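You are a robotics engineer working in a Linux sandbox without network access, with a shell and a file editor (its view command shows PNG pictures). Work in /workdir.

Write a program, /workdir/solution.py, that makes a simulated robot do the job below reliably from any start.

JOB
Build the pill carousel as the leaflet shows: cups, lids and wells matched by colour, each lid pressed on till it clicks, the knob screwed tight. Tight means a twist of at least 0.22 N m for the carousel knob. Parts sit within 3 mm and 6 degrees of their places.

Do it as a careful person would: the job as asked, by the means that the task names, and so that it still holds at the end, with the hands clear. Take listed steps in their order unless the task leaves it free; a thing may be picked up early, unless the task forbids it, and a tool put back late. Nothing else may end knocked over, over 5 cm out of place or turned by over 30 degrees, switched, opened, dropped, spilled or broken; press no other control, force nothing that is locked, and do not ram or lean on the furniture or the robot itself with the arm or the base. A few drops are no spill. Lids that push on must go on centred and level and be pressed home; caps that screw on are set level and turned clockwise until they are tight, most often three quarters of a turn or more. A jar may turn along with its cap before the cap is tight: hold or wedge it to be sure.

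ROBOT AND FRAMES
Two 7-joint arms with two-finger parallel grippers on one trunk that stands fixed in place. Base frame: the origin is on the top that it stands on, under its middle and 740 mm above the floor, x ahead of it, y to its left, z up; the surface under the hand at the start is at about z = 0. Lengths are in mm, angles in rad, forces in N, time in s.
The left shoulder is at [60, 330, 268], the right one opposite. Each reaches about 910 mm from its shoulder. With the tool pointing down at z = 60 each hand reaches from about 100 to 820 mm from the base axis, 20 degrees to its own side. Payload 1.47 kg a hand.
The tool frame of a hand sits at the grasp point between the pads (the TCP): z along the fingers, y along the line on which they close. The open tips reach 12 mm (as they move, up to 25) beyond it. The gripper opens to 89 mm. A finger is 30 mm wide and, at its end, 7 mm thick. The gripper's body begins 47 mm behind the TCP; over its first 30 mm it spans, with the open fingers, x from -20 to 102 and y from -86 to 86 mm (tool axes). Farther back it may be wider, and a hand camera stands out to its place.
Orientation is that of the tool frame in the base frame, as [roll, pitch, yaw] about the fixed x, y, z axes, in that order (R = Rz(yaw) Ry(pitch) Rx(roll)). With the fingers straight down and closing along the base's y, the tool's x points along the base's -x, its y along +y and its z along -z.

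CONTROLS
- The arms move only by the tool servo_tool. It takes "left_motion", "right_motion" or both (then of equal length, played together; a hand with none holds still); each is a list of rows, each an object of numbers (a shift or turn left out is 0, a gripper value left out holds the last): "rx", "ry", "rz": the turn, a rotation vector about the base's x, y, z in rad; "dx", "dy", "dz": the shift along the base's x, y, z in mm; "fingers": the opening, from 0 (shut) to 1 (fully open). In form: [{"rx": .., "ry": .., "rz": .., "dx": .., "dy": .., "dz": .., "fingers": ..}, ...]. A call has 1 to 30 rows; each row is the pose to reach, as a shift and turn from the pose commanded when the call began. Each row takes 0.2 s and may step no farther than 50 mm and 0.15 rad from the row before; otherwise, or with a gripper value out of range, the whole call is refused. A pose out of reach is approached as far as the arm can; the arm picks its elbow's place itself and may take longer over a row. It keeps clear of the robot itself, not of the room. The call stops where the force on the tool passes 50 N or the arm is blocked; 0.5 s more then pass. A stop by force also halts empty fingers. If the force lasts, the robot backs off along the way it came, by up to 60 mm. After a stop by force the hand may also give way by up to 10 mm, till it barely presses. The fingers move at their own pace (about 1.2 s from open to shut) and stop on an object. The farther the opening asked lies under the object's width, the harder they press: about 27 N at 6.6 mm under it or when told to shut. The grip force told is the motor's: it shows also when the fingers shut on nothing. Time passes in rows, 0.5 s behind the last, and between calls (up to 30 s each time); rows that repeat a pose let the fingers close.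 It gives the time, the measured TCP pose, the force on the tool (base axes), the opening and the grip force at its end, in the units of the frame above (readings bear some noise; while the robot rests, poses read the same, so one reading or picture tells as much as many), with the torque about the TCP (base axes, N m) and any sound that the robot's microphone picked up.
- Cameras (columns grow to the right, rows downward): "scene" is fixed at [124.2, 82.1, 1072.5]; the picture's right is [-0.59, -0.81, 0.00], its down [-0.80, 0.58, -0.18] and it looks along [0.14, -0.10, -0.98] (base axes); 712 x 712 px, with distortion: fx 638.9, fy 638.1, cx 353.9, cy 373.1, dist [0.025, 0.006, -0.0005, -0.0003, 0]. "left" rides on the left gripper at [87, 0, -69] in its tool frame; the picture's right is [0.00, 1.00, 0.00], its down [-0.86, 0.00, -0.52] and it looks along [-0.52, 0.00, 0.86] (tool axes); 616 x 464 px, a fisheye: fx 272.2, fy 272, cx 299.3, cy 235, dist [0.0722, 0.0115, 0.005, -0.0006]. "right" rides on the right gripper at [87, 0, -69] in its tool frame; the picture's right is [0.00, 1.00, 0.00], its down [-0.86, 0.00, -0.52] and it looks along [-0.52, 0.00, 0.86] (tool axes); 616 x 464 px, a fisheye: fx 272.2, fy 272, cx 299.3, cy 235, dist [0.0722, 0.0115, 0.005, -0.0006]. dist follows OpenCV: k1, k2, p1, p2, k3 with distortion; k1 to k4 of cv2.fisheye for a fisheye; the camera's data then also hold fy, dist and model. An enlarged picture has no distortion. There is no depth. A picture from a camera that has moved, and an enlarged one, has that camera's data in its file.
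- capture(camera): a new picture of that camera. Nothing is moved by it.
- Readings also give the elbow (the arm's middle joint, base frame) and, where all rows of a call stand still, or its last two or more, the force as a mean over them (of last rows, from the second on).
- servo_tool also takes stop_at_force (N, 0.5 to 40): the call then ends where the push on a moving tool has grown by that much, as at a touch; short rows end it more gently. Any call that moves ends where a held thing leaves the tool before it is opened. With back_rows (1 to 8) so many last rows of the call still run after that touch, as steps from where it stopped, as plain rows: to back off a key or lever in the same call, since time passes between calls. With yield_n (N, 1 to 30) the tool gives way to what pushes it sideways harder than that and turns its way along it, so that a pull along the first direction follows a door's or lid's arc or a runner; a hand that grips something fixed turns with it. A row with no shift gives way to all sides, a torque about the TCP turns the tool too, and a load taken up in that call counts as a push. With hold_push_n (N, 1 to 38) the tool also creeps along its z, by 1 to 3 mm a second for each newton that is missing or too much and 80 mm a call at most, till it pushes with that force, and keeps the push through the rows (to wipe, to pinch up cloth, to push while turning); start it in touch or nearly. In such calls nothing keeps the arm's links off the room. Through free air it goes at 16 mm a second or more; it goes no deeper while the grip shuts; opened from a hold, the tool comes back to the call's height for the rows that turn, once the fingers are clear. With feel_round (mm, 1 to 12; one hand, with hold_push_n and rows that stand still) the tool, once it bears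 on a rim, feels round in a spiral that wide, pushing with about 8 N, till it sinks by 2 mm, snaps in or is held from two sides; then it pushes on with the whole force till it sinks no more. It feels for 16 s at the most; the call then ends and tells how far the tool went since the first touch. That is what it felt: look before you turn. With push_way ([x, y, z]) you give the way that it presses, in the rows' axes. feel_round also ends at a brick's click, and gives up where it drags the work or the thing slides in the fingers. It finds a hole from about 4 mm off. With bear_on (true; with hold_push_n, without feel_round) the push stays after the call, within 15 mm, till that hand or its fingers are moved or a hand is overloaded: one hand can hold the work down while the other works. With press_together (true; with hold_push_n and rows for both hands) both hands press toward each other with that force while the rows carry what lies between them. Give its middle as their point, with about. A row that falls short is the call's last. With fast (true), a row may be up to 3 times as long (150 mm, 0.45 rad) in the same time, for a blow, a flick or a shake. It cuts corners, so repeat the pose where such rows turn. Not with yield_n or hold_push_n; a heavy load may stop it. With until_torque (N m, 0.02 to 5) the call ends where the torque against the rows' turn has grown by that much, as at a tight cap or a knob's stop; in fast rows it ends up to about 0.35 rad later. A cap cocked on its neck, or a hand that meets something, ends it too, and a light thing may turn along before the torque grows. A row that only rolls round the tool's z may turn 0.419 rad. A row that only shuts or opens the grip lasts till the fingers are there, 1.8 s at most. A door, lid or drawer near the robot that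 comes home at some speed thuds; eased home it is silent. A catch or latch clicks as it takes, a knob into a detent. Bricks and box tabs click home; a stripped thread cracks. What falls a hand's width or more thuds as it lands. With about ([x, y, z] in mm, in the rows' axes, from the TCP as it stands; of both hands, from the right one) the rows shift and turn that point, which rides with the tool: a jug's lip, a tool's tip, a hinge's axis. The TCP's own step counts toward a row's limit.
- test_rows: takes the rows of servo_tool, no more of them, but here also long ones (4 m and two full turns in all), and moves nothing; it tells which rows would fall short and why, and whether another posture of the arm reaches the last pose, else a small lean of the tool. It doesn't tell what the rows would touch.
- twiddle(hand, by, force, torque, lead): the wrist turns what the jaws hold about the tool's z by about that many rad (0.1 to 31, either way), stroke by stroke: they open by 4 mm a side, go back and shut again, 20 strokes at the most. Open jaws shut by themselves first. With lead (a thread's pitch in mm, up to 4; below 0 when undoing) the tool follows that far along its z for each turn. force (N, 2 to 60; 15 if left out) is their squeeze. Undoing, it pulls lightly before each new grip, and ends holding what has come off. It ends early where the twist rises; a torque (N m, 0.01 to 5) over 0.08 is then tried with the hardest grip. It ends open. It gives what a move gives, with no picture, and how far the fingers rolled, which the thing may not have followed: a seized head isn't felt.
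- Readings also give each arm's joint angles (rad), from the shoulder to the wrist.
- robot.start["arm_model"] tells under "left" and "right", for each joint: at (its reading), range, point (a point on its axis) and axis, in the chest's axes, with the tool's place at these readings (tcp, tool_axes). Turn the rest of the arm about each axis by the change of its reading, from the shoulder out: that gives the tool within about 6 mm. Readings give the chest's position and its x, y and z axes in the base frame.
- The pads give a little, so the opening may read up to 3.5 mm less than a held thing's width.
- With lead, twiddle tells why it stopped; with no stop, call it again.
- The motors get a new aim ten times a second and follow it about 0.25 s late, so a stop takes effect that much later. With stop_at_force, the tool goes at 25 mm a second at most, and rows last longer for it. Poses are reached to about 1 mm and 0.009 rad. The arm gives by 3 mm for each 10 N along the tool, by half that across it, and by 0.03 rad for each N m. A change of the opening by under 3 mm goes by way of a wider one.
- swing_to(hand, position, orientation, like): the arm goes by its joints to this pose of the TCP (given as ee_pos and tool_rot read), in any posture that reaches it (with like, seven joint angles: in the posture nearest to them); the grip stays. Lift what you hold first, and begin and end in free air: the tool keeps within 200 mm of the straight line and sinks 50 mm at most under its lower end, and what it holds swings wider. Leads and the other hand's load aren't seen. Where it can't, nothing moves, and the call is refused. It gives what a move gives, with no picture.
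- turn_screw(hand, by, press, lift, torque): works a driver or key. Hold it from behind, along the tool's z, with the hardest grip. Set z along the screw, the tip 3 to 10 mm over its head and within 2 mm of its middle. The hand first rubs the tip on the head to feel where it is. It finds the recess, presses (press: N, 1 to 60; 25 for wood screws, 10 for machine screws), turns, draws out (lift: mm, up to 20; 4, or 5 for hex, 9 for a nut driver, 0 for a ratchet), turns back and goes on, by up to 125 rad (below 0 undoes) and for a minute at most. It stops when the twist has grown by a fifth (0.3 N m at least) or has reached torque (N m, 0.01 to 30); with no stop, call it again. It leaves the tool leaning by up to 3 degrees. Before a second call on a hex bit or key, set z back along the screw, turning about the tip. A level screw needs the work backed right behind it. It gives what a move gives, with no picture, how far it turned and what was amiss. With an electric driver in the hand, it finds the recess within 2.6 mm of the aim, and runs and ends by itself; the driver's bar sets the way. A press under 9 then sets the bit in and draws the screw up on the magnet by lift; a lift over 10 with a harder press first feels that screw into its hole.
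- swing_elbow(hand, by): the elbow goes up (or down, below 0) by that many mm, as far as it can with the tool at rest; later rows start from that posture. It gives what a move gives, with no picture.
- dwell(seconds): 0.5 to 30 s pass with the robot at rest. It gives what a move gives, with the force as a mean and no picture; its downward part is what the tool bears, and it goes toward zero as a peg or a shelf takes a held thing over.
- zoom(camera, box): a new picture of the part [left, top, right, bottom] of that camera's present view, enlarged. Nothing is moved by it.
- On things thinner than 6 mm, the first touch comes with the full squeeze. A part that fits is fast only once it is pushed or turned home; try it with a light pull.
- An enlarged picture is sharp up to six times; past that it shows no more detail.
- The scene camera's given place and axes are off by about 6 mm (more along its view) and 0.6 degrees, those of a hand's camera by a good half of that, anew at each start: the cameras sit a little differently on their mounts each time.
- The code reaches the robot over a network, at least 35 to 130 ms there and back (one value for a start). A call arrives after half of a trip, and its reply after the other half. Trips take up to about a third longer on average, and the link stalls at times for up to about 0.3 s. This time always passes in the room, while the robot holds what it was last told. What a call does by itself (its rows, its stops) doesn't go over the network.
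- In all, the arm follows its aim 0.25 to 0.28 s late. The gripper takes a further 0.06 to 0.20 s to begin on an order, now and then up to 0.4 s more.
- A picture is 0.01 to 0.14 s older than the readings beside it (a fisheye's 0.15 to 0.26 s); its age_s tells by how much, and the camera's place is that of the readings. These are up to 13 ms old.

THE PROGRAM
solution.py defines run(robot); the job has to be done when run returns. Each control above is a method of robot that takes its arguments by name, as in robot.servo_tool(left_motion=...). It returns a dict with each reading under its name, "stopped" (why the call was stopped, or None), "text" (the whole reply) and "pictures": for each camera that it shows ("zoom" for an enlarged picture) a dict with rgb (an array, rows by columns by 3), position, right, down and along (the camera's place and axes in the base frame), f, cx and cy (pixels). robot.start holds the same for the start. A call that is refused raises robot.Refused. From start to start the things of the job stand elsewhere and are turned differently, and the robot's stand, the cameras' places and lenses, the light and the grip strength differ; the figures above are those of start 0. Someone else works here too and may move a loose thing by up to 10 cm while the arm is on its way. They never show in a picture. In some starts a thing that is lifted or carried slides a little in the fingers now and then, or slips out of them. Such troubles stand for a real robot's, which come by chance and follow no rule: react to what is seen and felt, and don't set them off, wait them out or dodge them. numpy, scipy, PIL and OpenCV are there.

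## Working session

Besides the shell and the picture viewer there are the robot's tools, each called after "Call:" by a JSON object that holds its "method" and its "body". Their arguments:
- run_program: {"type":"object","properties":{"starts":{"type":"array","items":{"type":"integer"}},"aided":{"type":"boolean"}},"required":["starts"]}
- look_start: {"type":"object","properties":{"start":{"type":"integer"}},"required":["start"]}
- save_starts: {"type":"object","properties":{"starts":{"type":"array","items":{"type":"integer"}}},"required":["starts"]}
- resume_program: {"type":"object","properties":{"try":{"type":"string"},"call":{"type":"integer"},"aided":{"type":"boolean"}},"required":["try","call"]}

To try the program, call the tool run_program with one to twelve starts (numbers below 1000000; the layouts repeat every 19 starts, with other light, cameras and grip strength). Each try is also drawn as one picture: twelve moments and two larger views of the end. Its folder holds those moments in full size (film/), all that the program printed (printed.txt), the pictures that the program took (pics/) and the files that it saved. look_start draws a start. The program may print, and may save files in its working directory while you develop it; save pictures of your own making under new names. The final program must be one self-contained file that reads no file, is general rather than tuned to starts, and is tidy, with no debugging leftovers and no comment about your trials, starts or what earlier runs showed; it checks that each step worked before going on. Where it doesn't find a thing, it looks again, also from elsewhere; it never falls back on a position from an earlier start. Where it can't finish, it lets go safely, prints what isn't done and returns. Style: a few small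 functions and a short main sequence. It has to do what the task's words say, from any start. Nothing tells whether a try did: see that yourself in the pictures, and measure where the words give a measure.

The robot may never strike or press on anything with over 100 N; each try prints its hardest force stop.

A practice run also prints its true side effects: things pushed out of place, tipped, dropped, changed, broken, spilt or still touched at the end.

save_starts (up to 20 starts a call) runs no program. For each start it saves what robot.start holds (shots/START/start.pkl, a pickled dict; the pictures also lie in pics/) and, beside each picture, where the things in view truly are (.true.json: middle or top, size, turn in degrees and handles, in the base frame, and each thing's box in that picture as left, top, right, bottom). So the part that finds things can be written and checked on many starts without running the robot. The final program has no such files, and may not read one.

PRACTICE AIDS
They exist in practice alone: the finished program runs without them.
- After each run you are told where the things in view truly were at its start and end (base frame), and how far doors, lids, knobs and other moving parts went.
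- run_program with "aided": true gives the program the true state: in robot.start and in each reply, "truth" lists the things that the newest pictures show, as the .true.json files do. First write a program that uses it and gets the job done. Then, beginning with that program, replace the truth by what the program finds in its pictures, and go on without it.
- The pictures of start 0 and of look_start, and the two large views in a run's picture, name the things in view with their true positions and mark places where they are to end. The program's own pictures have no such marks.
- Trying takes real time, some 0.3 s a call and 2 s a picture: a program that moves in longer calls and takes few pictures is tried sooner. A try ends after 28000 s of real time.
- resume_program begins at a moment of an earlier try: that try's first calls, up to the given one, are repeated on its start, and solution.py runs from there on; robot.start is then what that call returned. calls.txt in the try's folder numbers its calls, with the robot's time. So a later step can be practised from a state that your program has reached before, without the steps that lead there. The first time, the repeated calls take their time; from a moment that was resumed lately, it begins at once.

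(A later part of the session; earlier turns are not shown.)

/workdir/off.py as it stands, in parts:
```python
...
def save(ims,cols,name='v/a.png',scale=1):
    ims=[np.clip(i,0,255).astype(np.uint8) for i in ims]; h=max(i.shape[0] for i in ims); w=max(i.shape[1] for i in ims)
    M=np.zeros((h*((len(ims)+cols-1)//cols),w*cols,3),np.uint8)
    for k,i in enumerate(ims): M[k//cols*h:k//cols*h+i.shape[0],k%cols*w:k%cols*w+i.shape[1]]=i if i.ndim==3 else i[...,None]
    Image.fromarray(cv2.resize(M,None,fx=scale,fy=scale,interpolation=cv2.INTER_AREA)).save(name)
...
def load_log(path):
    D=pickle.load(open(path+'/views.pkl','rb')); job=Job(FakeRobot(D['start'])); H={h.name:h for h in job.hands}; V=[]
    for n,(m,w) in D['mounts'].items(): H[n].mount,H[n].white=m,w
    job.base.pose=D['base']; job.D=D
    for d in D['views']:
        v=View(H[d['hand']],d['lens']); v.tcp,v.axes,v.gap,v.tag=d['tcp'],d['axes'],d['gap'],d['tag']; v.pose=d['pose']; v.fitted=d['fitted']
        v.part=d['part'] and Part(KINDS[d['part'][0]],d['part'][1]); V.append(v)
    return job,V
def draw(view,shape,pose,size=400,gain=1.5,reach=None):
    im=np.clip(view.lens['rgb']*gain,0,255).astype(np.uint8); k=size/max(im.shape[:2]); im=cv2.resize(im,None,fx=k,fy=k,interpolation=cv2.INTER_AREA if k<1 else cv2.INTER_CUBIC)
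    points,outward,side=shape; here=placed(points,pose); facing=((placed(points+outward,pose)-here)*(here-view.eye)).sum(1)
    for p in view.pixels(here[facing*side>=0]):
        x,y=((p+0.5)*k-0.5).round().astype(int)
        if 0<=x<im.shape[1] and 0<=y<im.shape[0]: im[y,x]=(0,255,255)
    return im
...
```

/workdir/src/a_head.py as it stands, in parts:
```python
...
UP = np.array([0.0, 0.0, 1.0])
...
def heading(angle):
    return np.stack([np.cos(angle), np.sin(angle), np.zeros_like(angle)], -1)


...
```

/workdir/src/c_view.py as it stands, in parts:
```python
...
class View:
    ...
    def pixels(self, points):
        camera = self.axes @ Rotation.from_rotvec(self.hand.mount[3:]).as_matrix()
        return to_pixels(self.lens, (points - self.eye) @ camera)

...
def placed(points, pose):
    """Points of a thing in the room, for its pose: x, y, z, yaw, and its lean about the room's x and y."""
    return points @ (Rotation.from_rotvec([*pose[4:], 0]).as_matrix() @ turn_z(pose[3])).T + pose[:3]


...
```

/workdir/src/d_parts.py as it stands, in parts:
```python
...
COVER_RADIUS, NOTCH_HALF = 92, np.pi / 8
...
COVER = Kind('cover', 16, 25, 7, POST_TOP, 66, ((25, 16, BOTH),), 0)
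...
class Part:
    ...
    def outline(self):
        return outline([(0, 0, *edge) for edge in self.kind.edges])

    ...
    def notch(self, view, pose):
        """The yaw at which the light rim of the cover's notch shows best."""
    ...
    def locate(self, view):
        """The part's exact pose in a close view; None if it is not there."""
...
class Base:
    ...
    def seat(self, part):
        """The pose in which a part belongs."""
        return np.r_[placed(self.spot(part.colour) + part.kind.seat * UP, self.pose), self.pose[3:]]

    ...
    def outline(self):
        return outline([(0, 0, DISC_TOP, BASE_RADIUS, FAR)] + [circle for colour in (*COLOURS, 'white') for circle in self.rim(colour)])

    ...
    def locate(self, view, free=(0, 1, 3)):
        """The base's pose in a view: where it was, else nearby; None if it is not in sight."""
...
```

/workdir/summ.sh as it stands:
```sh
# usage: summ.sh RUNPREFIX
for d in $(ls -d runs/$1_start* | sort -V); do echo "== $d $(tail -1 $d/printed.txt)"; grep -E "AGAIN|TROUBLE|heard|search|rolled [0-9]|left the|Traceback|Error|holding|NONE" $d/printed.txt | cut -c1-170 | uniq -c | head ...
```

```bash
cd /workdir; sh summ.sh 038; cat off.py
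```

```text
== runs/038_start41 END 1387.4 1690.7805514335632 19
      1 AGAIN the green lid is not where it was
      5 AGAIN the white cover has slid in the fingers
      1   holding 25 -0.648 [2.44 3.25 1.16] [-1.2  4.7 13. ]
      1   rolled 39.061 True True [359.1 -63.9 126.2]
== runs/038_start42 END 1112.5 1457.9374685287476 19
      1 AGAIN the grey cup is not where it was
      1   holding 12 -0.6490000000000001 [ 1.27 -2.43  2.06] [-2.4 -2.4 14.6]
      1   rolled 37.664 True True [378.6  36.1 125.6]
== runs/038_start43 END 1003.3 1424.48415017128 19
      1   holding 6 -0.6509999999999998 [ 1.82 -2.24  2.06] [-2.3 -1.1 14.6]
      1   rolled 37.926 True True [340.6 -85.3 123.4]
== runs/038_start45 END 2418.9 2379.459345817566 18
      1 AGAIN the left arm has no clear way
      1 AGAIN the grey cup is not where it was
      5 AGAIN the left arm has no clear way
      3 AGAIN the pink cup has slid in the fingers
      2 AGAIN the white cover has slid in the fingers
      1 AGAIN the black knob is not in the fingers
      3 AGAIN the right arm has no clear way
      1 AGAIN the black knob is not to be found
      4 AGAIN the right arm has no clear way
      1 TROUBLE the black knob could not be fitted: the right arm has no clear way
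== runs/038_start46 END 1289.2 1645.4709641933441 19
      1 AGAIN the pink cup has slid in the fingers
      3 AGAIN the white cover has slid in the fingers
      1 AGAIN the white cover does not sit right
      1   holding 23 -0.6529999999999999 [2.19 0.66 2.16] [-1.8  2.6 13.6]
      1   rolled 37.245 True True [ 359.2 -111.8  123.5]
== runs/038_start50 END 1320.2 1666.9272546768188 19
      4 AGAIN the pink cup has slid in the fingers
      1 AGAIN the red lid is not where it was
      1   holding 21 -0.6509999999999999 [1.25 2.33 2.16] [-2.2  5.  15.1]
      1   rolled 37.246 True True [ 317.2 -177.6  122.4]
== runs/038_start51 END 1127.7 1489.1191589832306 19
      1    > 100.3 servo_tool stopped in row 7 (left hand): the held thing left the tool; the commanded pose is now the measured one
      1 AGAIN the green cup is not in the fingers
      1 AGAIN the green cup is not where it was
      2 AGAIN the white cover has slid in the fingers
      1 AGAIN the left arm has no clear way
      1   holding 24 -0.646 [1.08 1.78 2.06] [-4.4  4.2 14.7]
      1   rolled 37.734 True True [342.7 -78.4 123. ]
== runs/038_start52 END 994.7 1393.1718592643738 19
      1   holding 6 -0.653 [ 1.36 -1.61  2.06] [-5.1 -3.3 15. ]
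      1   rolled 38.711 True True [274.4  19.9 122.9]
== runs/038_start53 END 1828.0 1830.3416409492493 17
      1    > 714.4 swing_to heard: thud
      1    > 714.4 swing_to stopped (right hand): the held thing left the tool; the commanded pose is now the measured one
      1 AGAIN the blue lid is not in the fingers
      2 AGAIN the white cover has slid in the fingers
      1 AGAIN the white cover does not sit right
      3 AGAIN the white cover is not to be found
      1 AGAIN the left arm has no clear way
      2 AGAIN the white cover is not to be found
      1 TROUBLE the white cover could not be fitted: the white cover is not to be found
== runs/038_start54 END 1313.8 1697.2849786281586 19
      1    > 383.6 swing_to heard: thud
      1 AGAIN the purple cup is not in the fingers
      1    > 387.2 swing_to stopped (right hand): the held thing left the tool; the commanded pose is now the measured one
      1 AGAIN the right arm stopped on its way
      1 AGAIN the white cover has slid in the fingers
      1   holding 16 -0.6460000000000001 [1.25 1.98 2.16] [-2.3  3.1 13.8]
      1   rolled 37.803 True True [293.1 -30.  125.4]
== runs/038_start55 END 1334.2 1720.8639962673187 19
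      2 AGAIN the pink cup has slid in the fingers
      1 AGAIN the white cover has slid in the fingers
      1 AGAIN the white cover does not sit right
      3 AGAIN the white cover has slid in the fingers
      1    > 1082.5 servo_tool heard: thud
      1 AGAIN the black knob is not in the fingers
      1    > 1086.4 swing_to stopped (right hand): the held thing left the tool; the commanded pose is now the measured one
      1 AGAIN the right arm stopped on its way
      1   holding 15 -0.649 [0.49 1.53 2.06] [-2.   5.6 16.2]
      1   rolled 37.996 True True [ 333.3 -260.   126.1]
== runs/038_start56 END 1073.9 1452.4011738300323 19
      1 AGAIN the grey cup is not where it was
      2 AGAIN the pink cup has slid in the fingers
      1   holding 7 -0.6509999999999999 [ 1.54 -1.32  2.06] [-3.7 -2.1 14.2]
      1   rolled 37.018 True True [326.5 -71.9 124.1]
# offline helpers
import glob, types, pickle, numpy as np, geo
from PIL import Image
SRC=''.join(open(f).read() for f in sorted(glob.glob('/workdir/src/[a-y]_*.py')))
exec(compile(SRC,'all','exec'))
class FakeRobot:
    class Refused(Exception): pass
    def __init__(s,st): s.start=st
def load_run(path):
    D=pickle.load(open(path+'/views.pkl','rb')); job=Job(FakeRobot(D['start'])); H={h.name:h for h in job.hands}; V=[]
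    for d in D['views']:
        v=View(H[d['hand']],d['lens']); v.tcp,v.axes,v.gap,v.tag=d['tcp'],d['axes'],d['gap'],d['tag']; V.append(v)
    return job,V
def save(ims,cols,name='v/a.png',scale=1):
    ims=[np.clip(i,0,255).astype(np.uint8) for i in ims]; h=max(i.shape[0] for i in ims); w=max(i.shape[1] for i in ims)
    M=np.zeros((h*((len(ims)+cols-1)//cols),w*cols,3),np.uint8)
    for k,i in enumerate(ims): M[k//cols*h:k//cols*h+i.shape[0],k%cols*w:k%cols*w+i.shape[1]]=i if i.ndim==3 else i[...,None]
    Image.fromarray(cv2.resize(M,None,fx=scale,fy=scale,interpolation=cv2.INTER_AREA)).save(name)
def show_room(room):
    im=np.zeros((580,1000,3),np.uint8)
    for x,y,r,t in room.clutter: cv2.circle(im,(int((1000-y)/2),int((1000-x)/2)),4,[int(c) for c in cv2.applyColorMap(np.uint8([[t*0.85]]),cv2.COLORMAP_JET)[0,0,::-1]],-1)
    for x,y,r,t in [c for p in room.things for c in p.cylinders()]+FIXTURES: cv2.circle(im,(int((1000-y)/2),int((1000-x)/2)),int(r/2),(255,255,255),1)
    cv2.line(im,(int((1000-room.right)/2),0),(int((1000-room.right)/2),600),(255,255,255)); cv2.line(im,(0,int((1000-room.back)/2)),(1000,int((1000-room.back)/2)),(255,255,255))
    return im
class KinRobot(FakeRobot):
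    def __init__(s,st): s.start=st; s.r=dict(st); s.log=[]
    def swing_to(s,hand,position,orientation,like):
        s.r=dict(s.r); s.r[hand+'_ee_pos']=position; s.r[hand+'_tool_rot']=orientation; s.r[hand+'_joint angles']=like; s.log.append((hand,np.round(position))); return s.r
    def dwell(s,seconds): return s.r
def calibrated(s):
    path,mounts,pose=pickle.load(open('cal.pkl','rb'))[s]; job,V=load_run(path)
    for h,m in zip(job.hands[::-1],mounts): h.mount=m
    base=Base(); base.pose=pose
    return job,[h.first_view for h in job.hands]+[v for v in V if v.tag=='survey'],base
KINDS=dict(cup=CUP,lid=LID,sleeve=SLEEVE,cover=COVER,knob=KNOB)
def load_log(path):
    D=pickle.load(open(path+'/views.pkl','rb')); job=Job(FakeRobot(D['start'])); H={h.name:h for h in job.hands}; V=[]
    for n,(m,w) in D['mounts'].items(): H[n].mount,H[n].white=m,w
    job.base.pose=D['base']; job.D=D
    for d in D['views']:
        v=View(H[d['hand']],d['lens']); v.tcp,v.axes,v.gap,v.tag=d['tcp'],d['axes'],d['gap'],d['tag']; v.pose=d['pose']; v.fitted=d['fitted']
        v.part=d['part'] and Part(KINDS[d['part'][0]],d['part'][1]); V.append(v)
    return job,V
def draw(view,shape,pose,size=400,gain=1.5,reach=None):
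    im=np.clip(view.lens['rgb']*gain,0,255).astype(np.uint8); k=size/max(im.shape[:2]); im=cv2.resize(im,None,fx=k,fy=k,interpolation=cv2.INTER_AREA if k<1 else cv2.INTER_CUBIC)
    points,outward,side=shape; here=placed(points,pose); facing=((placed(points+outward,pose)-here)*(here-view.eye)).sum(1)
    for p in view.pixels(here[facing*side>=0]):
        x,y=((p+0.5)*k-0.5).round().astype(int)
        if 0<=x<im.shape[1] and 0<=y<im.shape[0]: im[y,x]=(0,255,255)
    return im
exec(open('/workdir/src/z_exp.py').read().split('RESUME = None')[0])
def state(folder,name): return load_state(FakeRobot(None),folder,name)

def load_fall(path):
    job,V=load_log(path)
    for v,d in zip(V,job.D['views']): v.things=d.get('things'); v.truth=d.get('truth')
    return job,V
def set_things(job,v):
    job.base.pose,n,poses,job.room.back,job.room.right,job.room.clutter=v.things
    job.base.fitted=job.parts[:n]
    for p,pose in zip(job.parts,poses): p.pose=pose
    job.room.things=[job.base,*job.parts]
    return next(p for p in job.parts if p.kind is v.part.kind and p.colour==v.part.colour)
def groups(V):
    G=[]
    for v in V:
        if v.tag=='inspect':
            if G and G[-1][-1].things is not None and np.allclose(G[-1][-1].pose,v.pose) and len(G[-1])<3 and G[-1][-1] is prev: G[-1].append(v)
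            else: G.append([v])
        prev=v
    return G
def like_im(job,v,part,size=300):
    L=likeness(job,v,part); im=np.zeros(L.shape+(3,)); im[L>0.5]=(255,255,255); im[L<-0.5]=(120,80,0); im[(L<0)&(L>-0.5)]=(0,0,160)
    k=size/max(L.shape); return cv2.resize(im,None,fx=k,fy=k,interpolation=cv2.INTER_AREA)
def pic(v,size=300,gain=1.5):
    k=size/max(v.rgb.shape[:2]); return cv2.resize(np.clip(v.lens['rgb']*gain,0,255),None,fx=k,fy=k,interpolation=cv2.INTER_AREA)
```

```bash
cd /workdir; for s in 41 45 46 50 51 53 54 55 56; do echo == $s; grep -v '^$' runs/038_start$s/printed.txt | grep -E -A4 "take the white cover|take the pink cup" | grep -E "take|held|AGAIN|seated" | sed 's/grip Grip.*//' | cut -c1-160; done
```

```text
== 41
267 take the pink cup left [412.53 189.04   0.     0.     0.     0.  ] (0.9, 0.34) tilt 0.00 gap 33.6 
     held 0.81 [-0.02  0.29 -0.55]
     seated 0.86 
802 take the white cover left [643.02 156.28   0.     1.15   0.     0.  ] (1.0, 0.08) tilt 0.00 gap 31.3 
     held 0.76 [-2.51  0.77  2.26]
AGAIN the white cover has slid in the fingers
842 take the white cover left [380.73 168.14   0.     2.45   0.     0.  ] (1.0, 0.19) tilt 0.00 gap 31.2 
     held 0.86 [-2.5   0.42  1.8 ]
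AGAIN the white cover has slid in the fingers
880 take the white cover left [380.83 166.1    0.    -2.28   0.     0.  ] (0.94, 0.3) tilt 0.00 gap 31.9 
     held 0.82 [-2.87  0.49  1.89]
AGAIN the white cover has slid in the fingers
1004 take the white cover left [380.04 167.7    0.    -2.97   0.     0.  ] (1.0, 0.1) tilt -0.00 gap 31.7 
     held 0.82 [-2.43  0.42  1.8 ]
AGAIN the white cover has slid in the fingers
1047 take the white cover left [380.73 167.61   0.    -2.1    0.     0.  ] (1.0, 0.18) tilt 0.00 gap 31.6 
     held 0.74 [-2.75  0.19  2.18]
AGAIN the white cover has slid in the fingers
1094 take the white cover left [380.95 168.23   0.     2.62   0.     0.  ] (0.94, 0.25) tilt -0.00 gap 31.2 
     held 0.81 [-1.09  0.42  0.81]
     seated 0.77 notch -0.3
== 45
728 take the pink cup left [206.88 292.46   0.     0.     0.     0.  ] (1.0, 0.13) tilt -0.25 gap 33.0 
755 take the pink cup left [480.26 390.66   0.     0.18   0.     0.  ] (0.99, 0.33) tilt -0.00 gap 33.0 
     held 0.85 [-1.33 -0.21  3.09]
AGAIN the pink cup has slid in the fingers
788 take the pink cup left [404.64  -9.94   0.     5.41   0.     0.  ] (0.91, 0.18) tilt 0.00 gap 33.6 
     held 0.77 [-1.47 -0.05  3.11]
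AGAIN the pink cup has slid in the fingers
822 take the pink cup left [405.74  -9.27   0.     6.11   0.     0.  ] (0.99, 0.19) tilt -0.00 gap 33.1 
     held 0.83 [-1.23 -0.15  2.96]
AGAIN the pink cup has slid in the fingers
947 take the pink cup left [405.67  -9.56   0.     0.     0.     0.  ] (0.96, 0.13) tilt 0.00 gap 32.7 
     held 0.98 [0.27 0.09 0.1 ]
     seated 0.88 
1490 take the white cover left [455.29 204.57   0.    -1.08   0.     0.  ] (0.75, 0.39) tilt -0.00 gap 31.3 
     held 0.95 [-3.36 -0.38  2.88]
AGAIN the white cover has slid in the fingers
1528 take the white cover left [355.29 190.99   0.    -1.75   0.     0.  ] (0.75, 0.4) tilt 0.00 gap 31.2 
     held 0.75 [-2.56 -0.45  2.01]
AGAIN the white cover has slid in the fingers
1566 take the white cover left [355.41 190.38   0.    -1.92   0.     0.  ] (0.98, 0.17) tilt 0.00 gap 32.0 
     held 0.95 [-1.   -0.05  1.16]
     seated 0.65 notch 1.4
== 46
270 take the pink cup left [442.14 238.03   0.     0.     0.     0.  ] (0.97, 0.22) tilt 0.00 gap 32.8 
     held 0.83 [-1.36 -0.22  2.98]
AGAIN the pink cup has slid in the fingers
305 take the pink cup left [404.9   44.3    0.     0.52   0.     0.  ] (0.96, 0.26) tilt -0.00 gap 33.6 
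     held 0.69 [-1.24  0.09  2.63]
772 take the white cover left [598.3  146.63   0.     0.18   0.     0.  ] (0.9, 0.43) tilt -0.00 gap 32.2 
     held 0.82 [-2.89 -0.37  2.93]
AGAIN the white cover has slid in the fingers
812 take the white cover left [255.26  95.21   0.    -0.88   0.     0.  ] (0.96, 0.22) tilt 0.00 gap 31.3 
     held 0.90 [-3.15 -0.12  2.64]
AGAIN the white cover has slid in the fingers
850 take the white cover left [255.41  96.03   0.    -2.97   0.     0.  ] (0.98, 0.15) tilt -0.00 gap 31.0 
     held 0.95 [-2.5  -0.39  2.39]
AGAIN the white cover has slid in the fingers
980 take the white cover left [255.3   95.49   0.    -2.8    0.     0.  ] (1.0, 0.33) tilt 0.00 gap 31.7 
     held 0.95 [-1.77 -0.02  1.38]
     seated 0.96 notch 44.9
1023 take the white cover right [ 358.81 -112.65   66.     -2.92    0.      0.  ] (0.75, 0.4) tilt -0.00 gap 31.7 
     held 0.90 [-1.66 -0.3   1.65]
== 50
258 take the pink cup right [503.16 196.08   0.     0.     0.     0.  ] (0.99, 0.32) tilt -0.00 gap 33.7 
     held 0.79 [-1.56  0.35  3.19]
AGAIN the pink cup has slid in the fingers
293 take the pink cup right [ 453.77 -103.99    0.     -0.53    0.      0.  ] (0.96, 0.22) tilt -0.00 gap 34.1 
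     held 0.73 [-1.61  0.41  3.1 ]
AGAIN the pink cup has slid in the fingers
325 take the pink cup right [ 455.15 -103.48    0.     -6.28    0.      0.  ] (1.0, 0.33) tilt 0.00 gap 32.7 
     held 0.85 [-1.39  0.32  3.28]
AGAIN the pink cup has slid in the fingers
454 take the pink cup right [ 455.06 -103.17    0.      0.      0.      0.  ] (0.83, 0.34) tilt 0.00 gap 33.6 
     held 0.81 [-1.34  0.21  3.  ]
AGAIN the pink cup has slid in the fingers
489 take the pink cup right [ 454.47 -103.33    0.      4.54    0.      0.  ] (1.0, 0.35) tilt 0.00 gap 33.2 
     held 1.00 [ 0.47  0.26 -0.01]
     seated 0.92 
1011 take the white cover left [653.88  73.8    0.    -1.41   0.     0.  ] (0.96, 0.33) tilt 0.00 gap 31.6 
1048 take the white cover right [504.98  71.75   0.    -1.57   0.     0.  ] (0.94, 0.42) tilt 0.00 gap 31.0 
     held 0.81 [-1.25  0.34  0.71]
     seated 1.00 notch -0.2
== 51
345 take the pink cup left [369.4  273.18   0.     0.     0.     0.  ] (0.91, 0.43) tilt -0.00 gap 33.8 
     held 0.74 [ 0.65  0.08 -0.3 ]
     seated 0.94 
761 take the white cover left [624.77 129.4    0.    -1.22   0.     0.  ] (0.77, 0.4) tilt -0.00 gap 31.3 
     held 1.00 [-2.83  0.03  2.89]
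AGAIN the white cover has slid in the fingers
797 take the white cover left [431.   142.95   0.    -1.57   0.     0.  ] (0.75, 0.42) tilt 0.00 gap 31.2 
     held 0.86 [-3.05  0.29  2.71]
AGAIN the white cover has slid in the fingers
834 take the white cover left [405.44 143.83   0.    -2.97   0.     0.  ] (0.88, 0.38) tilt 0.00 gap 32.3 
     held 0.83 [-1.5  -0.3   1.43]
     seated 0.81 notch 1.4
== 53
333 take the pink cup left [365.63 397.9    0.     0.     0.     0.  ] (1.0, 0.42) tilt -0.00 gap 33.8 
     held 0.70 [ 0.44  0.07 -0.29]
     seated 0.71 
925 take the white cover left [612.49 299.49   0.    -2.56   0.     0.  ] (0.9, 0.35) tilt 0.00 gap 31.4 
     held 1.00 [-2.79 -0.38  2.7 ]
AGAIN the white cover has slid in the fingers
964 take the white cover left [431.01 238.6    0.    -2.8    0.     0.  ] (0.92, 0.39) tilt 0.00 gap 32.3 
     held 1.00 [-2.45 -0.31  1.91]
AGAIN the white cover has slid in the fingers
1000 take the white cover left [430.08 238.35   0.    -2.28   0.     0.  ] (0.98, 0.18) tilt -0.00 gap 31.9 
     held 0.85 [ 2.04 -0.37  0.78]
== 54
343 take the pink cup right [262.34 305.14   0.     0.     0.     0.  ] (1.0, 0.08) tilt 0.00 gap 33.5 
     held 0.61 [0.74 0.18 1.56]
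     seated 0.94 
983 take the white cover left [594.89 262.27   0.     0.24   0.     0.  ] (0.83, 0.37) tilt -0.00 gap 32.1 
     held 0.91 [-3.48 -0.41  3.25]
AGAIN the white cover has slid in the fingers
1026 take the white cover left [354.9  190.26   0.    -2.28   0.     0.  ] (0.92, 0.4) tilt -0.00 gap 32.0 
     held 0.71 [-1.98 -0.82  1.8 ]
     seated 0.81 notch -0.4
== 55
264 take the pink cup right [407.14 -72.43   0.     0.     0.     0.  ] (0.91, 0.45) tilt 0.00 gap 33.7 
     held 0.68 [-1.68  0.27  2.83]
AGAIN the pink cup has slid in the fingers
298 take the pink cup right [ 404.48 -115.84    0.     -0.53    0.      0.  ] (0.96, 0.44) tilt 0.00 gap 33.9 
     held 0.75 [-1.53  0.21  3.11]
AGAIN the pink cup has slid in the fingers
330 take the pink cup right [ 404.81 -116.64    0.     -0.87    0.      0.  ] (0.94, 0.43) tilt -0.00 gap 33.5 
     held 0.66 [ 0.71  0.34 -0.47]
     seated 0.94 
756 take the white cover right [615.61  15.77   0.     2.91   0.     0.  ] (0.96, 0.21) tilt 0.00 gap 31.1 
     held 0.85 [-2.57 -0.02  2.27]
AGAIN the white cover has slid in the fingers
793 take the white cover right [405.14 -39.9    0.    -2.61   0.     0.  ] (0.75, 0.3) tilt -0.00 gap 31.9 
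     held 0.90 [1.1  0.09 0.14]
832 take the white cover right [ 333.1  -259.18   66.      3.12    0.      0.  ] (0.94, 0.31) tilt -0.00 gap 32.0 
     held 0.86 [-2.72 -0.06  2.14]
AGAIN the white cover has slid in the fingers
940 take the white cover right [ 330.14 -489.92    0.     -2.8     0.      0.  ] (0.92, 0.14) tilt -0.00 gap 31.7 
     held 0.76 [-3.03  0.44  2.72]
AGAIN the white cover has slid in the fingers
978 take the white cover right [405.1  -39.86   0.    -2.6    0.     0.  ] (0.9, 0.37) tilt -0.00 gap 30.8 
     held 0.70 [ 8.01  0.91 -3.93]
AGAIN the white cover has slid in the fingers
1018 take the white cover right [404.9  -39.81   0.    -1.8    0.     0.  ] (0.92, 0.32) tilt 0.00 gap 32.0 
     held 0.67 [-1.8   0.13  1.21]
     seated 0.96 notch 0.2
== 56
309 take the pink cup left [385.86 212.29   0.     0.     0.     0.  ] (0.93, 0.47) tilt 0.00 gap 34.1 
     held 0.76 [-1.49  0.2   3.28]
AGAIN the pink cup has slid in the fingers
344 take the pink cup left [455.5   18.03   0.     0.     0.     0.  ] (0.86, 0.34) tilt 0.00 gap 33.2 
     held 0.62 [-1.16  0.19  3.35]
AGAIN the pink cup has slid in the fingers
376 take the pink cup left [455.25  18.36   0.     5.76   0.     0.  ] (0.9, 0.35) tilt 0.00 gap 33.4 
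     held 0.91 [ 0.13  0.01 -0.02]
     seated 0.83 
833 take the white cover left [635.01 168.83   0.     1.06   0.     0.  ] (1.0, 0.02) tilt 0.00 gap 31.9 
     held 1.00 [-1.38 -0.24  1.39]
     seated 0.85 notch 0.6
```

```bash
cd /workdir; export OMP_NUM_THREADS=1; cat > t32.py <<'E'
from off import *
ims=[]
for s in (41,50,53,55):
    job,V=load_log(f'runs/038_start{s}')
    for name,col,n in (('cover','white',2),('cup','pink',1)):
        H=[v for v in V if v.tag=='held' and v.part.kind.name==name and v.part.colour==col]
        for v in (H[:n] if s!=53 or name=='cup' else H[1:3]):
            ims.append(draw(v,v.part.outline(),v.pose,size=500))
save(ims,3)
E
python t32.py; diff <(grep -A12 "def held_pose" old/src4/h_steps.py) <(grep -A12 "def held_pose" src/h_steps.py); grep -n "COVER = " old/src*/d_parts.py; grep -A4 "def outline" old/src4/d_parts.py
```

```text
4c4
<     expected = np.r_[hand.position + hand.axes @ hand.grip[:3], hand.yaw + hand.grip[3], 0, 0]
---
>     expected = np.r_[hand.position + hand.axes @ hand.grip.foot, hand.yaw + hand.grip.yaw, 0, 0]
7,9c7,9
<     pose = part.locate(view, expected, free=(0, 1, 2))
<     print('     held', part.note, None if pose is None else (pose[:3] - expected[:3]) @ hand.axes)  #DBG
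<     if pose is None or np.linalg.norm(pose - expected) > 3:
---
>     pose, share = fit_outline(view, part.outline(), expected, [0, 1, 2], (2, 1.5, 1.2, 1.2))
>     print('     held %.2f' % share, (pose[:3] - expected[:3]) @ hand.axes)  #DBG
>     if share < 0.45 or np.linalg.norm(pose - expected) > 3:
old/src3/d_parts.py:26:COVER = Kind('cover', 16, 25, 7, POST_TOP, 66, ((25, 16, BOTH),))
old/src4/d_parts.py:27:COVER = Kind('cover', 16, 25, 7, POST_TOP, 66, ((25, 16, BOTH), (4.5, COVER_RADIUS, FAR)))
old/src5/d_parts.py:28:COVER = Kind('cover', 16, 25, 7, POST_TOP, 66, ((25, 16, BOTH), (4.5, COVER_RADIUS, FAR)), ())
old/src6/d_parts.py:28:COVER = Kind('cover', 16, 25, 7, POST_TOP, 66, ((25, 16, BOTH),), 0)
old/src7/d_parts.py:28:COVER = Kind('cover', 16, 25, 7, POST_TOP, 66, ((25, 16, BOTH),), 0)
    def outline(self):
        return outline([(0, 0, *edge) for edge in self.kind.edges])

    def cylinders(self):
        if self.pose is None:
--
    def outline(self):
        return outline([(0, 0, DISC_TOP, 105.7, FAR)] + [circle for colour in (*COLOURS, 'white') for circle in self.rim(colour)])

    def cylinders(self):
        wells = [(*placed(self.spot(colour), self.pose)[:2], 20.7, 30) for colour in COLOURS]
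```

View /workdir/v/a.png

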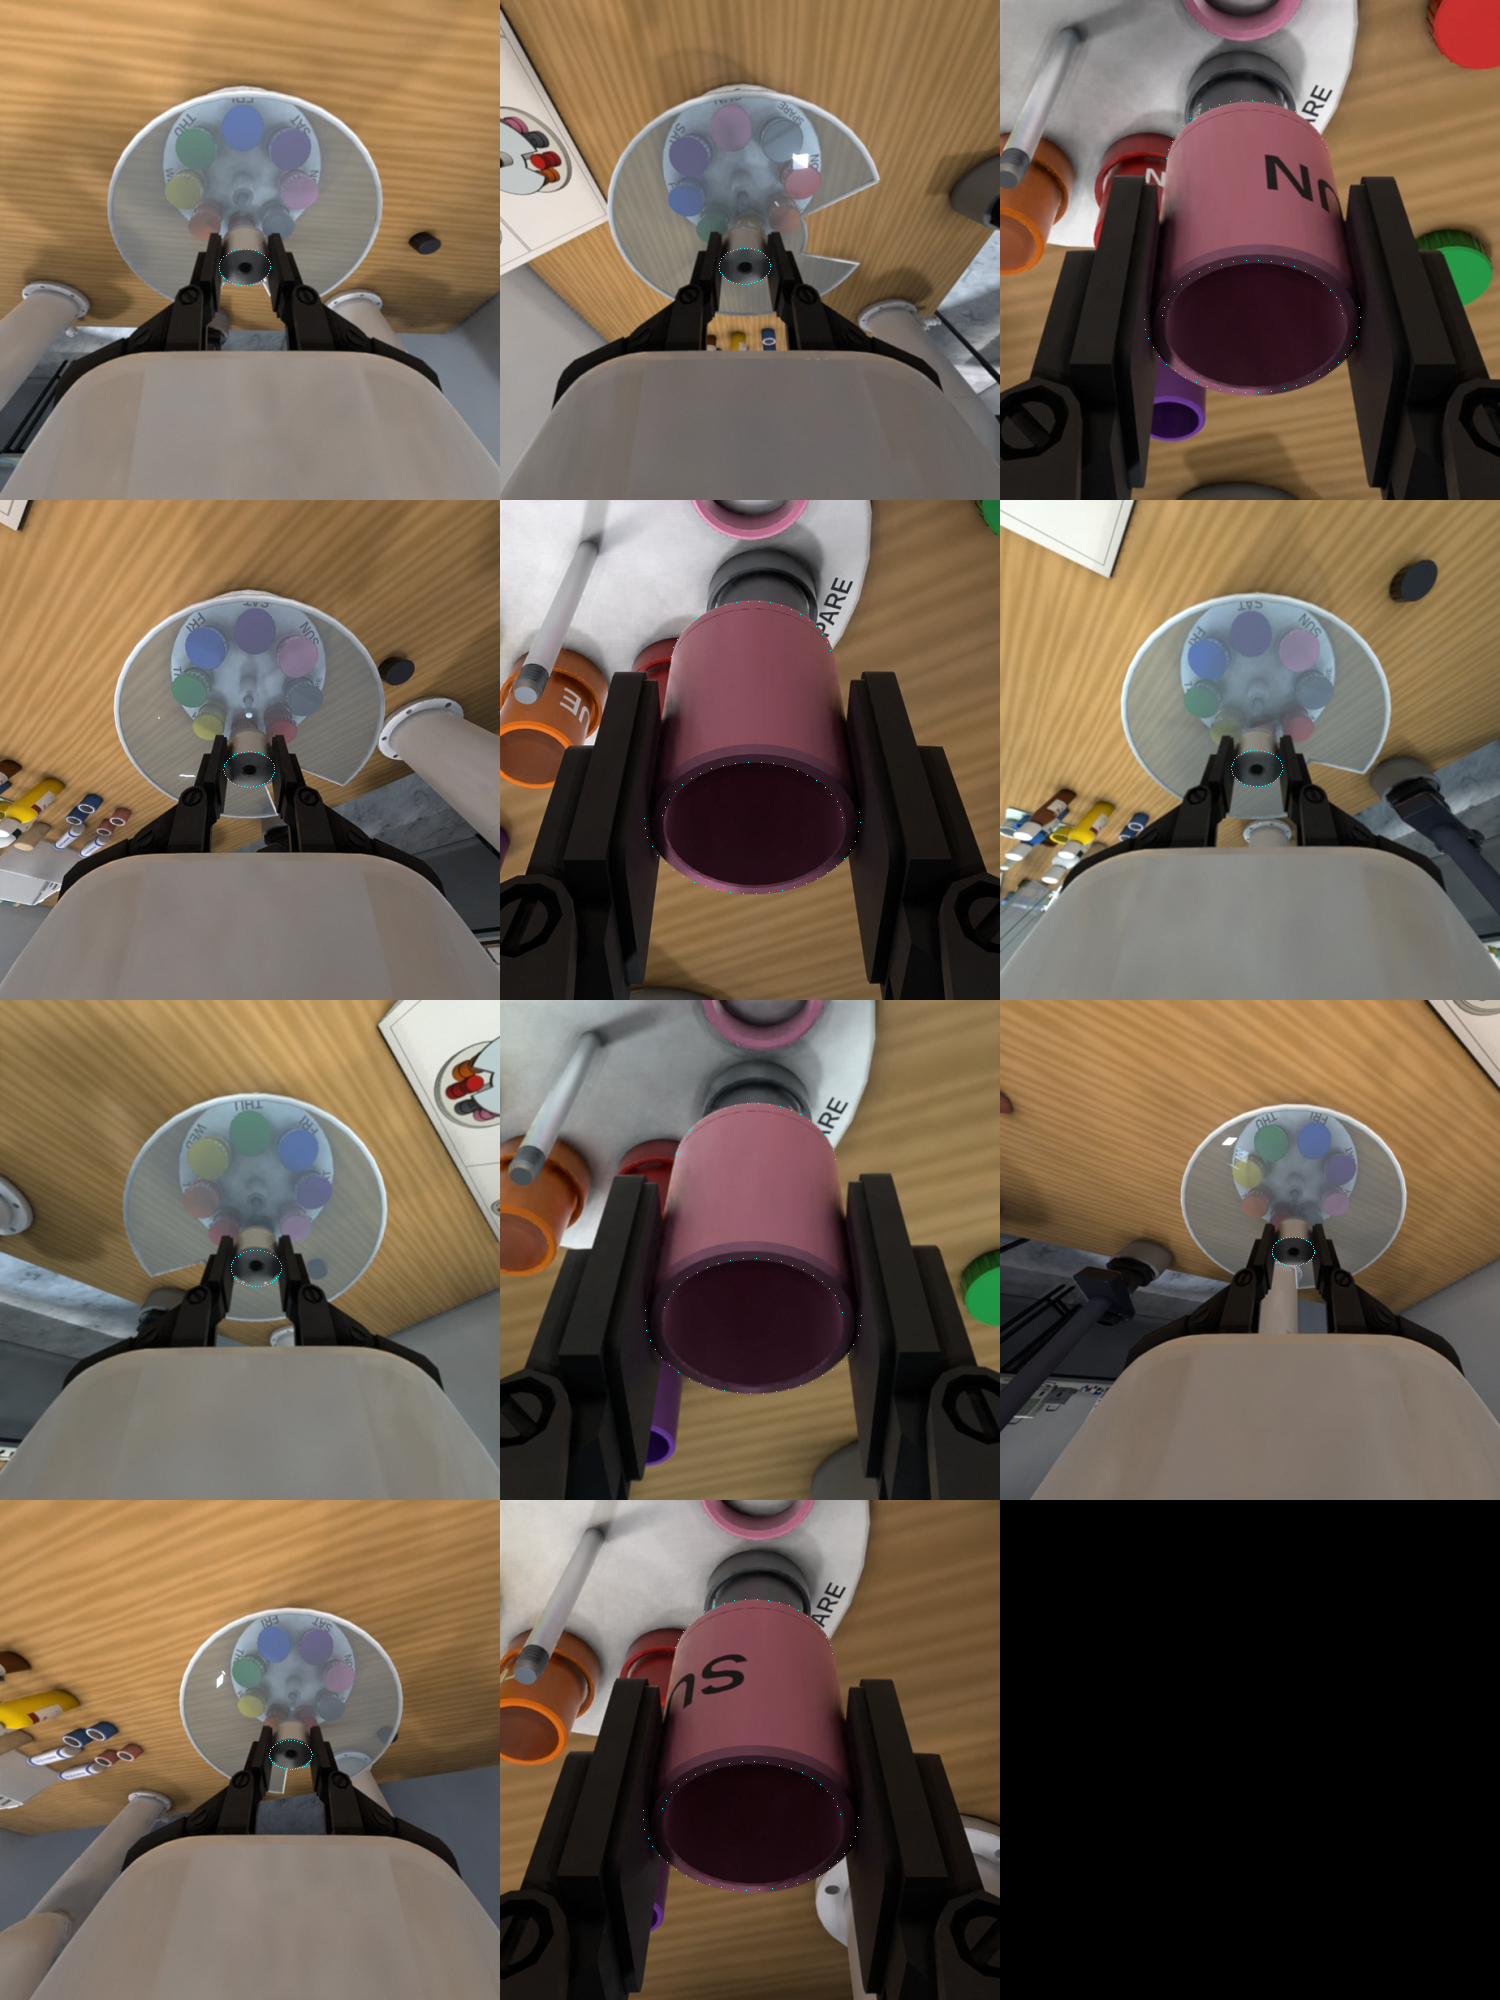

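```bash
cd /workdir; for s in 46 53 55; do echo == $s; grep -v '^$' runs/038_start$s/printed.txt | sed -n '/state 17/,/state 18/p' | sed 's/grip Grip.*//' | cut -c1-170 | head -48; done
```

```text
== 46
-- call 378 state 17
772 take the white cover left [598.3  146.63   0.     0.18   0.     0.  ] (0.9, 0.43) tilt -0.00 gap 32.2 
     base [ 358.9  -111.42   -2.95] (0.38, 0.56)
     held 0.82 [-2.89 -0.37  2.93]
AGAIN the white cover has slid in the fingers
812 take the white cover left [255.26  95.21   0.    -0.88   0.     0.  ] (0.96, 0.22) tilt 0.00 gap 31.3 
     base [ 359.41 -111.98   -2.95] (0.51, 0.9)
     held 0.90 [-3.15 -0.12  2.64]
AGAIN the white cover has slid in the fingers
850 take the white cover left [255.41  96.03   0.    -2.97   0.     0.  ] (0.98, 0.15) tilt -0.00 gap 31.0 
     base [ 359.3  -111.85   -2.95] (0.44, 0.9)
     held 0.95 [-2.5  -0.39  2.39]
AGAIN the white cover has slid in the fingers
980 take the white cover left [255.3   95.49   0.    -2.8    0.     0.  ] (1.0, 0.33) tilt 0.00 gap 31.7 
     base [ 359.23 -112.24   -2.95] (0.47, 0.91)
     held 0.95 [-1.77 -0.02  1.38]
     in [-0.04 -0.76 -0.1 ] [ 1.  -0.7  0.4] False
     seated 0.96 notch 44.9
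AGAIN the white cover does not sit right
1023 take the white cover right [ 358.81 -112.65   66.     -2.92    0.      0.  ] (0.75, 0.4) tilt -0.00 gap 31.7 
     base [ 359.42 -111.73   -2.95] (0.47, 0.93)
     held 0.90 [-1.66 -0.3   1.65]
     in [-0.4   0.41 23.  ] [ 0.  -1.1 -1. ] False
   > 1040.6 servo_tool the right tool went since the first touch: [0.4, -0.7, 0.0]
   > 1040.6 servo_tool stopped in row 9 (right hand): it sank and bears again, or is held from two sides; the commanded pose is now the measured one
     felt [-0.1  -0.39 -0.1 ] [-0.3 -0.2  0.3]
     in [ 0.2  0.  -0.1] [ 0.  -0.2  0.3] False
     seated 0.85 notch -0.7
-- call 543 state 18
== 53
-- call 448 state 17
925 take the white cover left [612.49 299.49   0.    -2.56   0.     0.  ] (0.9, 0.35) tilt 0.00 gap 31.4 
     base [338.55  27.08  -3.15] (0.42, 0.93)
     held 1.00 [-2.79 -0.38  2.7 ]
AGAIN the white cover has slid in the fingers
964 take the white cover left [431.01 238.6    0.    -2.8    0.     0.  ] (0.92, 0.39) tilt 0.00 gap 32.3 
     base [338.05  27.08  -3.14] (0.44, 0.91)
     held 1.00 [-2.45 -0.31  1.91]
AGAIN the white cover has slid in the fingers
1000 take the white cover left [430.08 238.35   0.    -2.28   0.     0.  ] (0.98, 0.18) tilt -0.00 gap 31.9 
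     base [338.28  27.2   -3.15] (0.4, 0.86)
     held 0.85 [ 2.04 -0.37  0.78]
     in [-0.67 -0.55  3.  ] [ 0.6 -0.5 -1.2] False
   > 1020.6 servo_tool the left tool went since the first touch: [-0.3, 0.8, -0.6]
   > 1020.6 servo_tool stopped in row 9 (left hand): it sank and bears again, or is held from two sides; the commanded pose is now the measured one
     felt [-0.47 -0.05  0.9 ] [-1.5 -0.2  0.1]
     in [ 0.  -0.1  0.9] [-0.7 -0.1  0.1] False
     seated 0.85 notch -11.6
AGAIN the white cover does not sit right
  places [(0.16, array([646.,  32.,  12.])), (0.13, array([422., 628.,  12.]))]
  silhouette the white cover 2 [613.22 -27.41  16.17   0.54  -3.31] [0.41 0.6 ] inside 0.59 beside 0.38 support 0.15
  silhouette the white cover 3 [365.71 582.28   3.96   0.66  -2.96] [0.12 0.35] inside -0.07 beside 0.10 support 0.18
  places [(0.23, array([ 678., -184.,   12.])), (0.21, array([   2., -376.,   12.])), (0.16, array([646.,  32.,  12.])), (0.15, array([-42., 296.,  12.]))]
  places [(0.23, array([ 678., -184.,   12.])), (0.23, array([   2., -376.,   12.])), (0.21, array([-122.,   56.,   12.])), (0.21, array([-42., 296.,  12.]))]
  places [(0.28, array([ 678., -184.,   12.])), (0.27, array([   2., -376.,   12.])), (0.26, array([ -42., -296.,   12.])), (0.23, array([646.,  32.,  12.]))]
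  places [(0.35, array([834., 296.,  12.])), (0.31, array([ 678., -184.,   12.])), (0.29, array([-122.,  -64.,   12.])), (0.28, array([  2., 376.,  12.]))]
AGAIN the white cover is not to be found
  places [(0.17, array([474., 616.,  12.])), (0.14, array([830., 332.,  12.])), (0.12, array([534.,  48.,  70.]))]
  silhouette the white cover 3 [527.01 622.58   4.12   0.14   2.1 ] [0.19 0.26] inside -0.08 beside 0.14 support 0.19
  silhouette the white cover 3 [593.23  -3.36   1.13   0.59  -1.08] [0.03 0.34] inside 0.36 beside 0.39 support 0.13
  places [(0.22, array([ 678., -184.,   12.])), (0.19, array([   2., -376.,   12.])), (0.17, array([474., 616.,  12.])), (0.14, array([   2., -284.,   12.]))]
  places [(0.24, array([834., 284.,  12.])), (0.22, array([ 678., -184.,   12.])), (0.22, array([   2., -376.,   12.])), (0.21, array([  2., 376.,  12.]))]
  places [(0.28, array([834., 304.,  12.])), (0.26, array([ 678., -192.,   12.])), (0.24, array([  2., 376.,  12.])), (0.22, array([   2., -376.,   12.]))]
  places [(0.38, array([834., 304.,  12.])), (0.37, array([-122.,  -64.,   12.])), (0.3, array([  2., 376.,  12.])), (0.28, array([   2., -376.,   12.]))]
AGAIN the white cover is not to be found
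  places [(0.22, array([830., 296.,  12.])), (0.15, array([786., 336.,  12.])), (0.15, array([786.,  60.,  12.]))]
  places [(0.22, array([830., 296.,  12.])), (0.21, array([ 678., -184.,   12.])), (0.2, array([830.,  36.,  12.])), (0.19, array([   2., -376.,   12.]))]
  places [(0.3, array([834., 236.,  12.])), (0.26, array([834.,  44.,  12.])), (0.22, array([  2., 376.,  12.])), (0.22, array([ 678., -184.,   12.]))]
  places [(0.33, array([834., 288.,  12.])), (0.33, array([-122.,  -64.,   12.])), (0.29, array([834.,  80.,  12.])), (0.28, array([  2., 376.,  12.]))]
  places [(0.36, array([834., 284.,  12.])), (0.35, array([-126.,  -64.,   12.])), (0.32, array([-126.,   56.,   12.])), (0.29, array([  2., 376.,  12.]))]
AGAIN the white cover is not to be found
  places [(0.15, array([830., 580.,  12.])), (0.13, array([ 38., 260.,  12.])), (0.12, array([494., 616.,  12.]))]
  silhouette the white cover 3 [521.18 631.39   0.24   0.54   1.97] [0.21 0.28] inside -0.01 beside 0.18 support 0.18
  places [(0.2, array([ 678., -184.,   12.])), (0.19, array([   2., -376.,   12.])), (0.16, array([  2., 284.,  12.])), (0.15, array([830., 580.,  12.]))]
  refused left 1 [ 0.63 -0.46  0.02  2.17  0.01  1.42  0.31] [ 1.99 -1.57 -0.    3.02 -0.    1.68  0.61] [ 13.24 225.06 191.  ] None
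  refused left 0 [ 1.27 -1.02  0.04  2.6   0.02  1.55  0.43] [ 1.99 -1.57 -0.    3.02 -0.    1.68  0.61] [ 13.24 225.06 191.  ] None
  refused left 1 [ 1.27 -0.45  0.04  2.17  0.02  1.43  0.41] [ 1.99 -1.57 -0.    3.02 -0.    1.68  0.61] [ 13.24 225.06 191.  ] None
  refused left 0 [ 1.57 -1.01  0.05  2.6   0.04  1.55  0.47] [ 1.99 -1.57 -0.    3.02 -0.    1.68  0.61] [ 13.24 225.06 191.  ] None
== 55
-- call 394 state 17
756 take the white cover right [615.61  15.77   0.     2.91   0.     0.  ] (0.96, 0.21) tilt 0.00 gap 31.1 
     base [ 333.72 -258.39   -3.09] (0.46, 0.87)
     held 0.85 [-2.57 -0.02  2.27]
AGAIN the white cover has slid in the fingers
793 take the white cover right [405.14 -39.9    0.    -2.61   0.     0.  ] (0.75, 0.3) tilt -0.00 gap 31.9 
     base [ 333.64 -258.09   -3.09] (0.43, 0.93)
     held 0.90 [1.1  0.09 0.14]
     in [-0.57  0.52 31.8 ] [-0.1 -0.9 -1.2] False
   > 809.2 servo_tool the right tool went since the first touch: [-0.1, -1.4, -0.3]
   > 809.2 servo_tool stopped in row 9 (right hand): it sank and bears again, or is held from two sides; the commanded pose is now the measured one
     felt [-0.37 -0.88  0.6 ] [0.2 0.6 0.1]
     in [ 0.1 -0.1  0.6] [-0.5 -0.7  0.3] False
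     seated 0.88 notch -4.2
AGAIN the white cover does not sit right
832 take the white cover right [ 333.1  -259.18   66.      3.12    0.      0.  ] (0.94, 0.31) tilt -0.00 gap 32.0 
     base [ 333.45 -259.4    -3.09] (0.44, 0.94)
     held 0.86 [-2.72 -0.06  2.14]
AGAIN the white cover has slid in the fingers
940 take the white cover right [ 330.14 -489.92    0.     -2.8     0.      0.  ] (0.92, 0.14) tilt -0.00 gap 31.7 
     base [ 333.86 -259.28   -3.09] (0.46, 0.93)
     held 0.76 [-3.03  0.44  2.72]
AGAIN the white cover has slid in the fingers
978 take the white cover right [405.1  -39.86   0.    -2.6    0.     0.  ] (0.9, 0.37) tilt -0.00 gap 30.8 
     base [ 334.14 -258.73   -3.09] (0.45, 0.91)
     held 0.70 [ 8.01  0.91 -3.93]
AGAIN the white cover has slid in the fingers
1018 take the white cover right [404.9  -39.81   0.    -1.8    0.     0.  ] (0.92, 0.32) tilt 0.00 gap 32.0 
     base [ 333.31 -259.55   -3.09] (0.45, 0.94)
     held 0.67 [-1.8   0.13  1.21]
     in [0.7  0.14 0.1 ] [-0.8 -0.1  0.9] False
     seated 0.96 notch 0.2
-- call 574 state 18
```

```bash
cd /workdir; export OMP_NUM_THREADS=1; cat > t33.py <<'E'
from off import *
ims=[]
def notch_shape(): 
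    P=np.vstack([np.linspace(46,88,15)[:,None]*heading(a)+2*UP for a in (-NOTCH_HALF,NOTCH_HALF)]); return P,P*0,np.zeros(len(P))
def big(view,pose,size=500):
    im=draw(view,Part(COVER,'white').outline(),pose,size=size); k=size/max(view.rgb.shape[:2])
    for p in view.pixels(placed(notch_shape()[0],pose)): cv2.circle(im,tuple(((p+.5)*k).astype(int).tolist()),1,(255,0,0),-1)
    return im
for s,pick in ((46,3),(53,2),(55,1)):
    job,V=load_log(f'runs/038_start{s}')
    idx=[i for i,v in enumerate(V) if v.tag=='held' and v.part.kind is COVER]
    i=idx[pick]
    print(s,[(j,V[j].tag) for j in range(i-5,i+4)])
    takes=[j for j in range(i-6,i) if V[j].tag=='take']
    v=V[takes[-2]]; c=Part(COVER,'white',v.pose); p=c.locate(v); p[3]=c.notch(v,p); print(p); ims.append(big(v,p))
    ims.append(big(V[i],V[i].pose))
    v=V[i+1]; job.base.pose=v.pose; p=job.base.seat(c); p[3]=c.notch(v,p); ims.append(big(v,p))
save(ims,3)
E
python t33.py
```

```text
46 [(86, 'base'), (87, 'held'), (88, 'take'), (89, 'take'), (90, 'base'), (91, 'held'), (92, 'base'), (93, 'take'), (94, 'take')]
[255.08  95.51   0.    -2.8    0.     0.  ]
53 [(92, 'base'), (93, 'held'), (94, 'take'), (95, 'take'), (96, 'base'), (97, 'held'), (98, 'base'), (99, 'search'), (100, 'inspect')]
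[430.43 238.4    0.    -2.28   0.     0.  ]
55 [(81, 'base'), (82, 'held'), (83, 'take'), (84, 'take'), (85, 'base'), (86, 'held'), (87, 'base'), (88, 'take'), (89, 'take')]
[405.05 -39.7    0.    -2.61   0.     0.  ]
```

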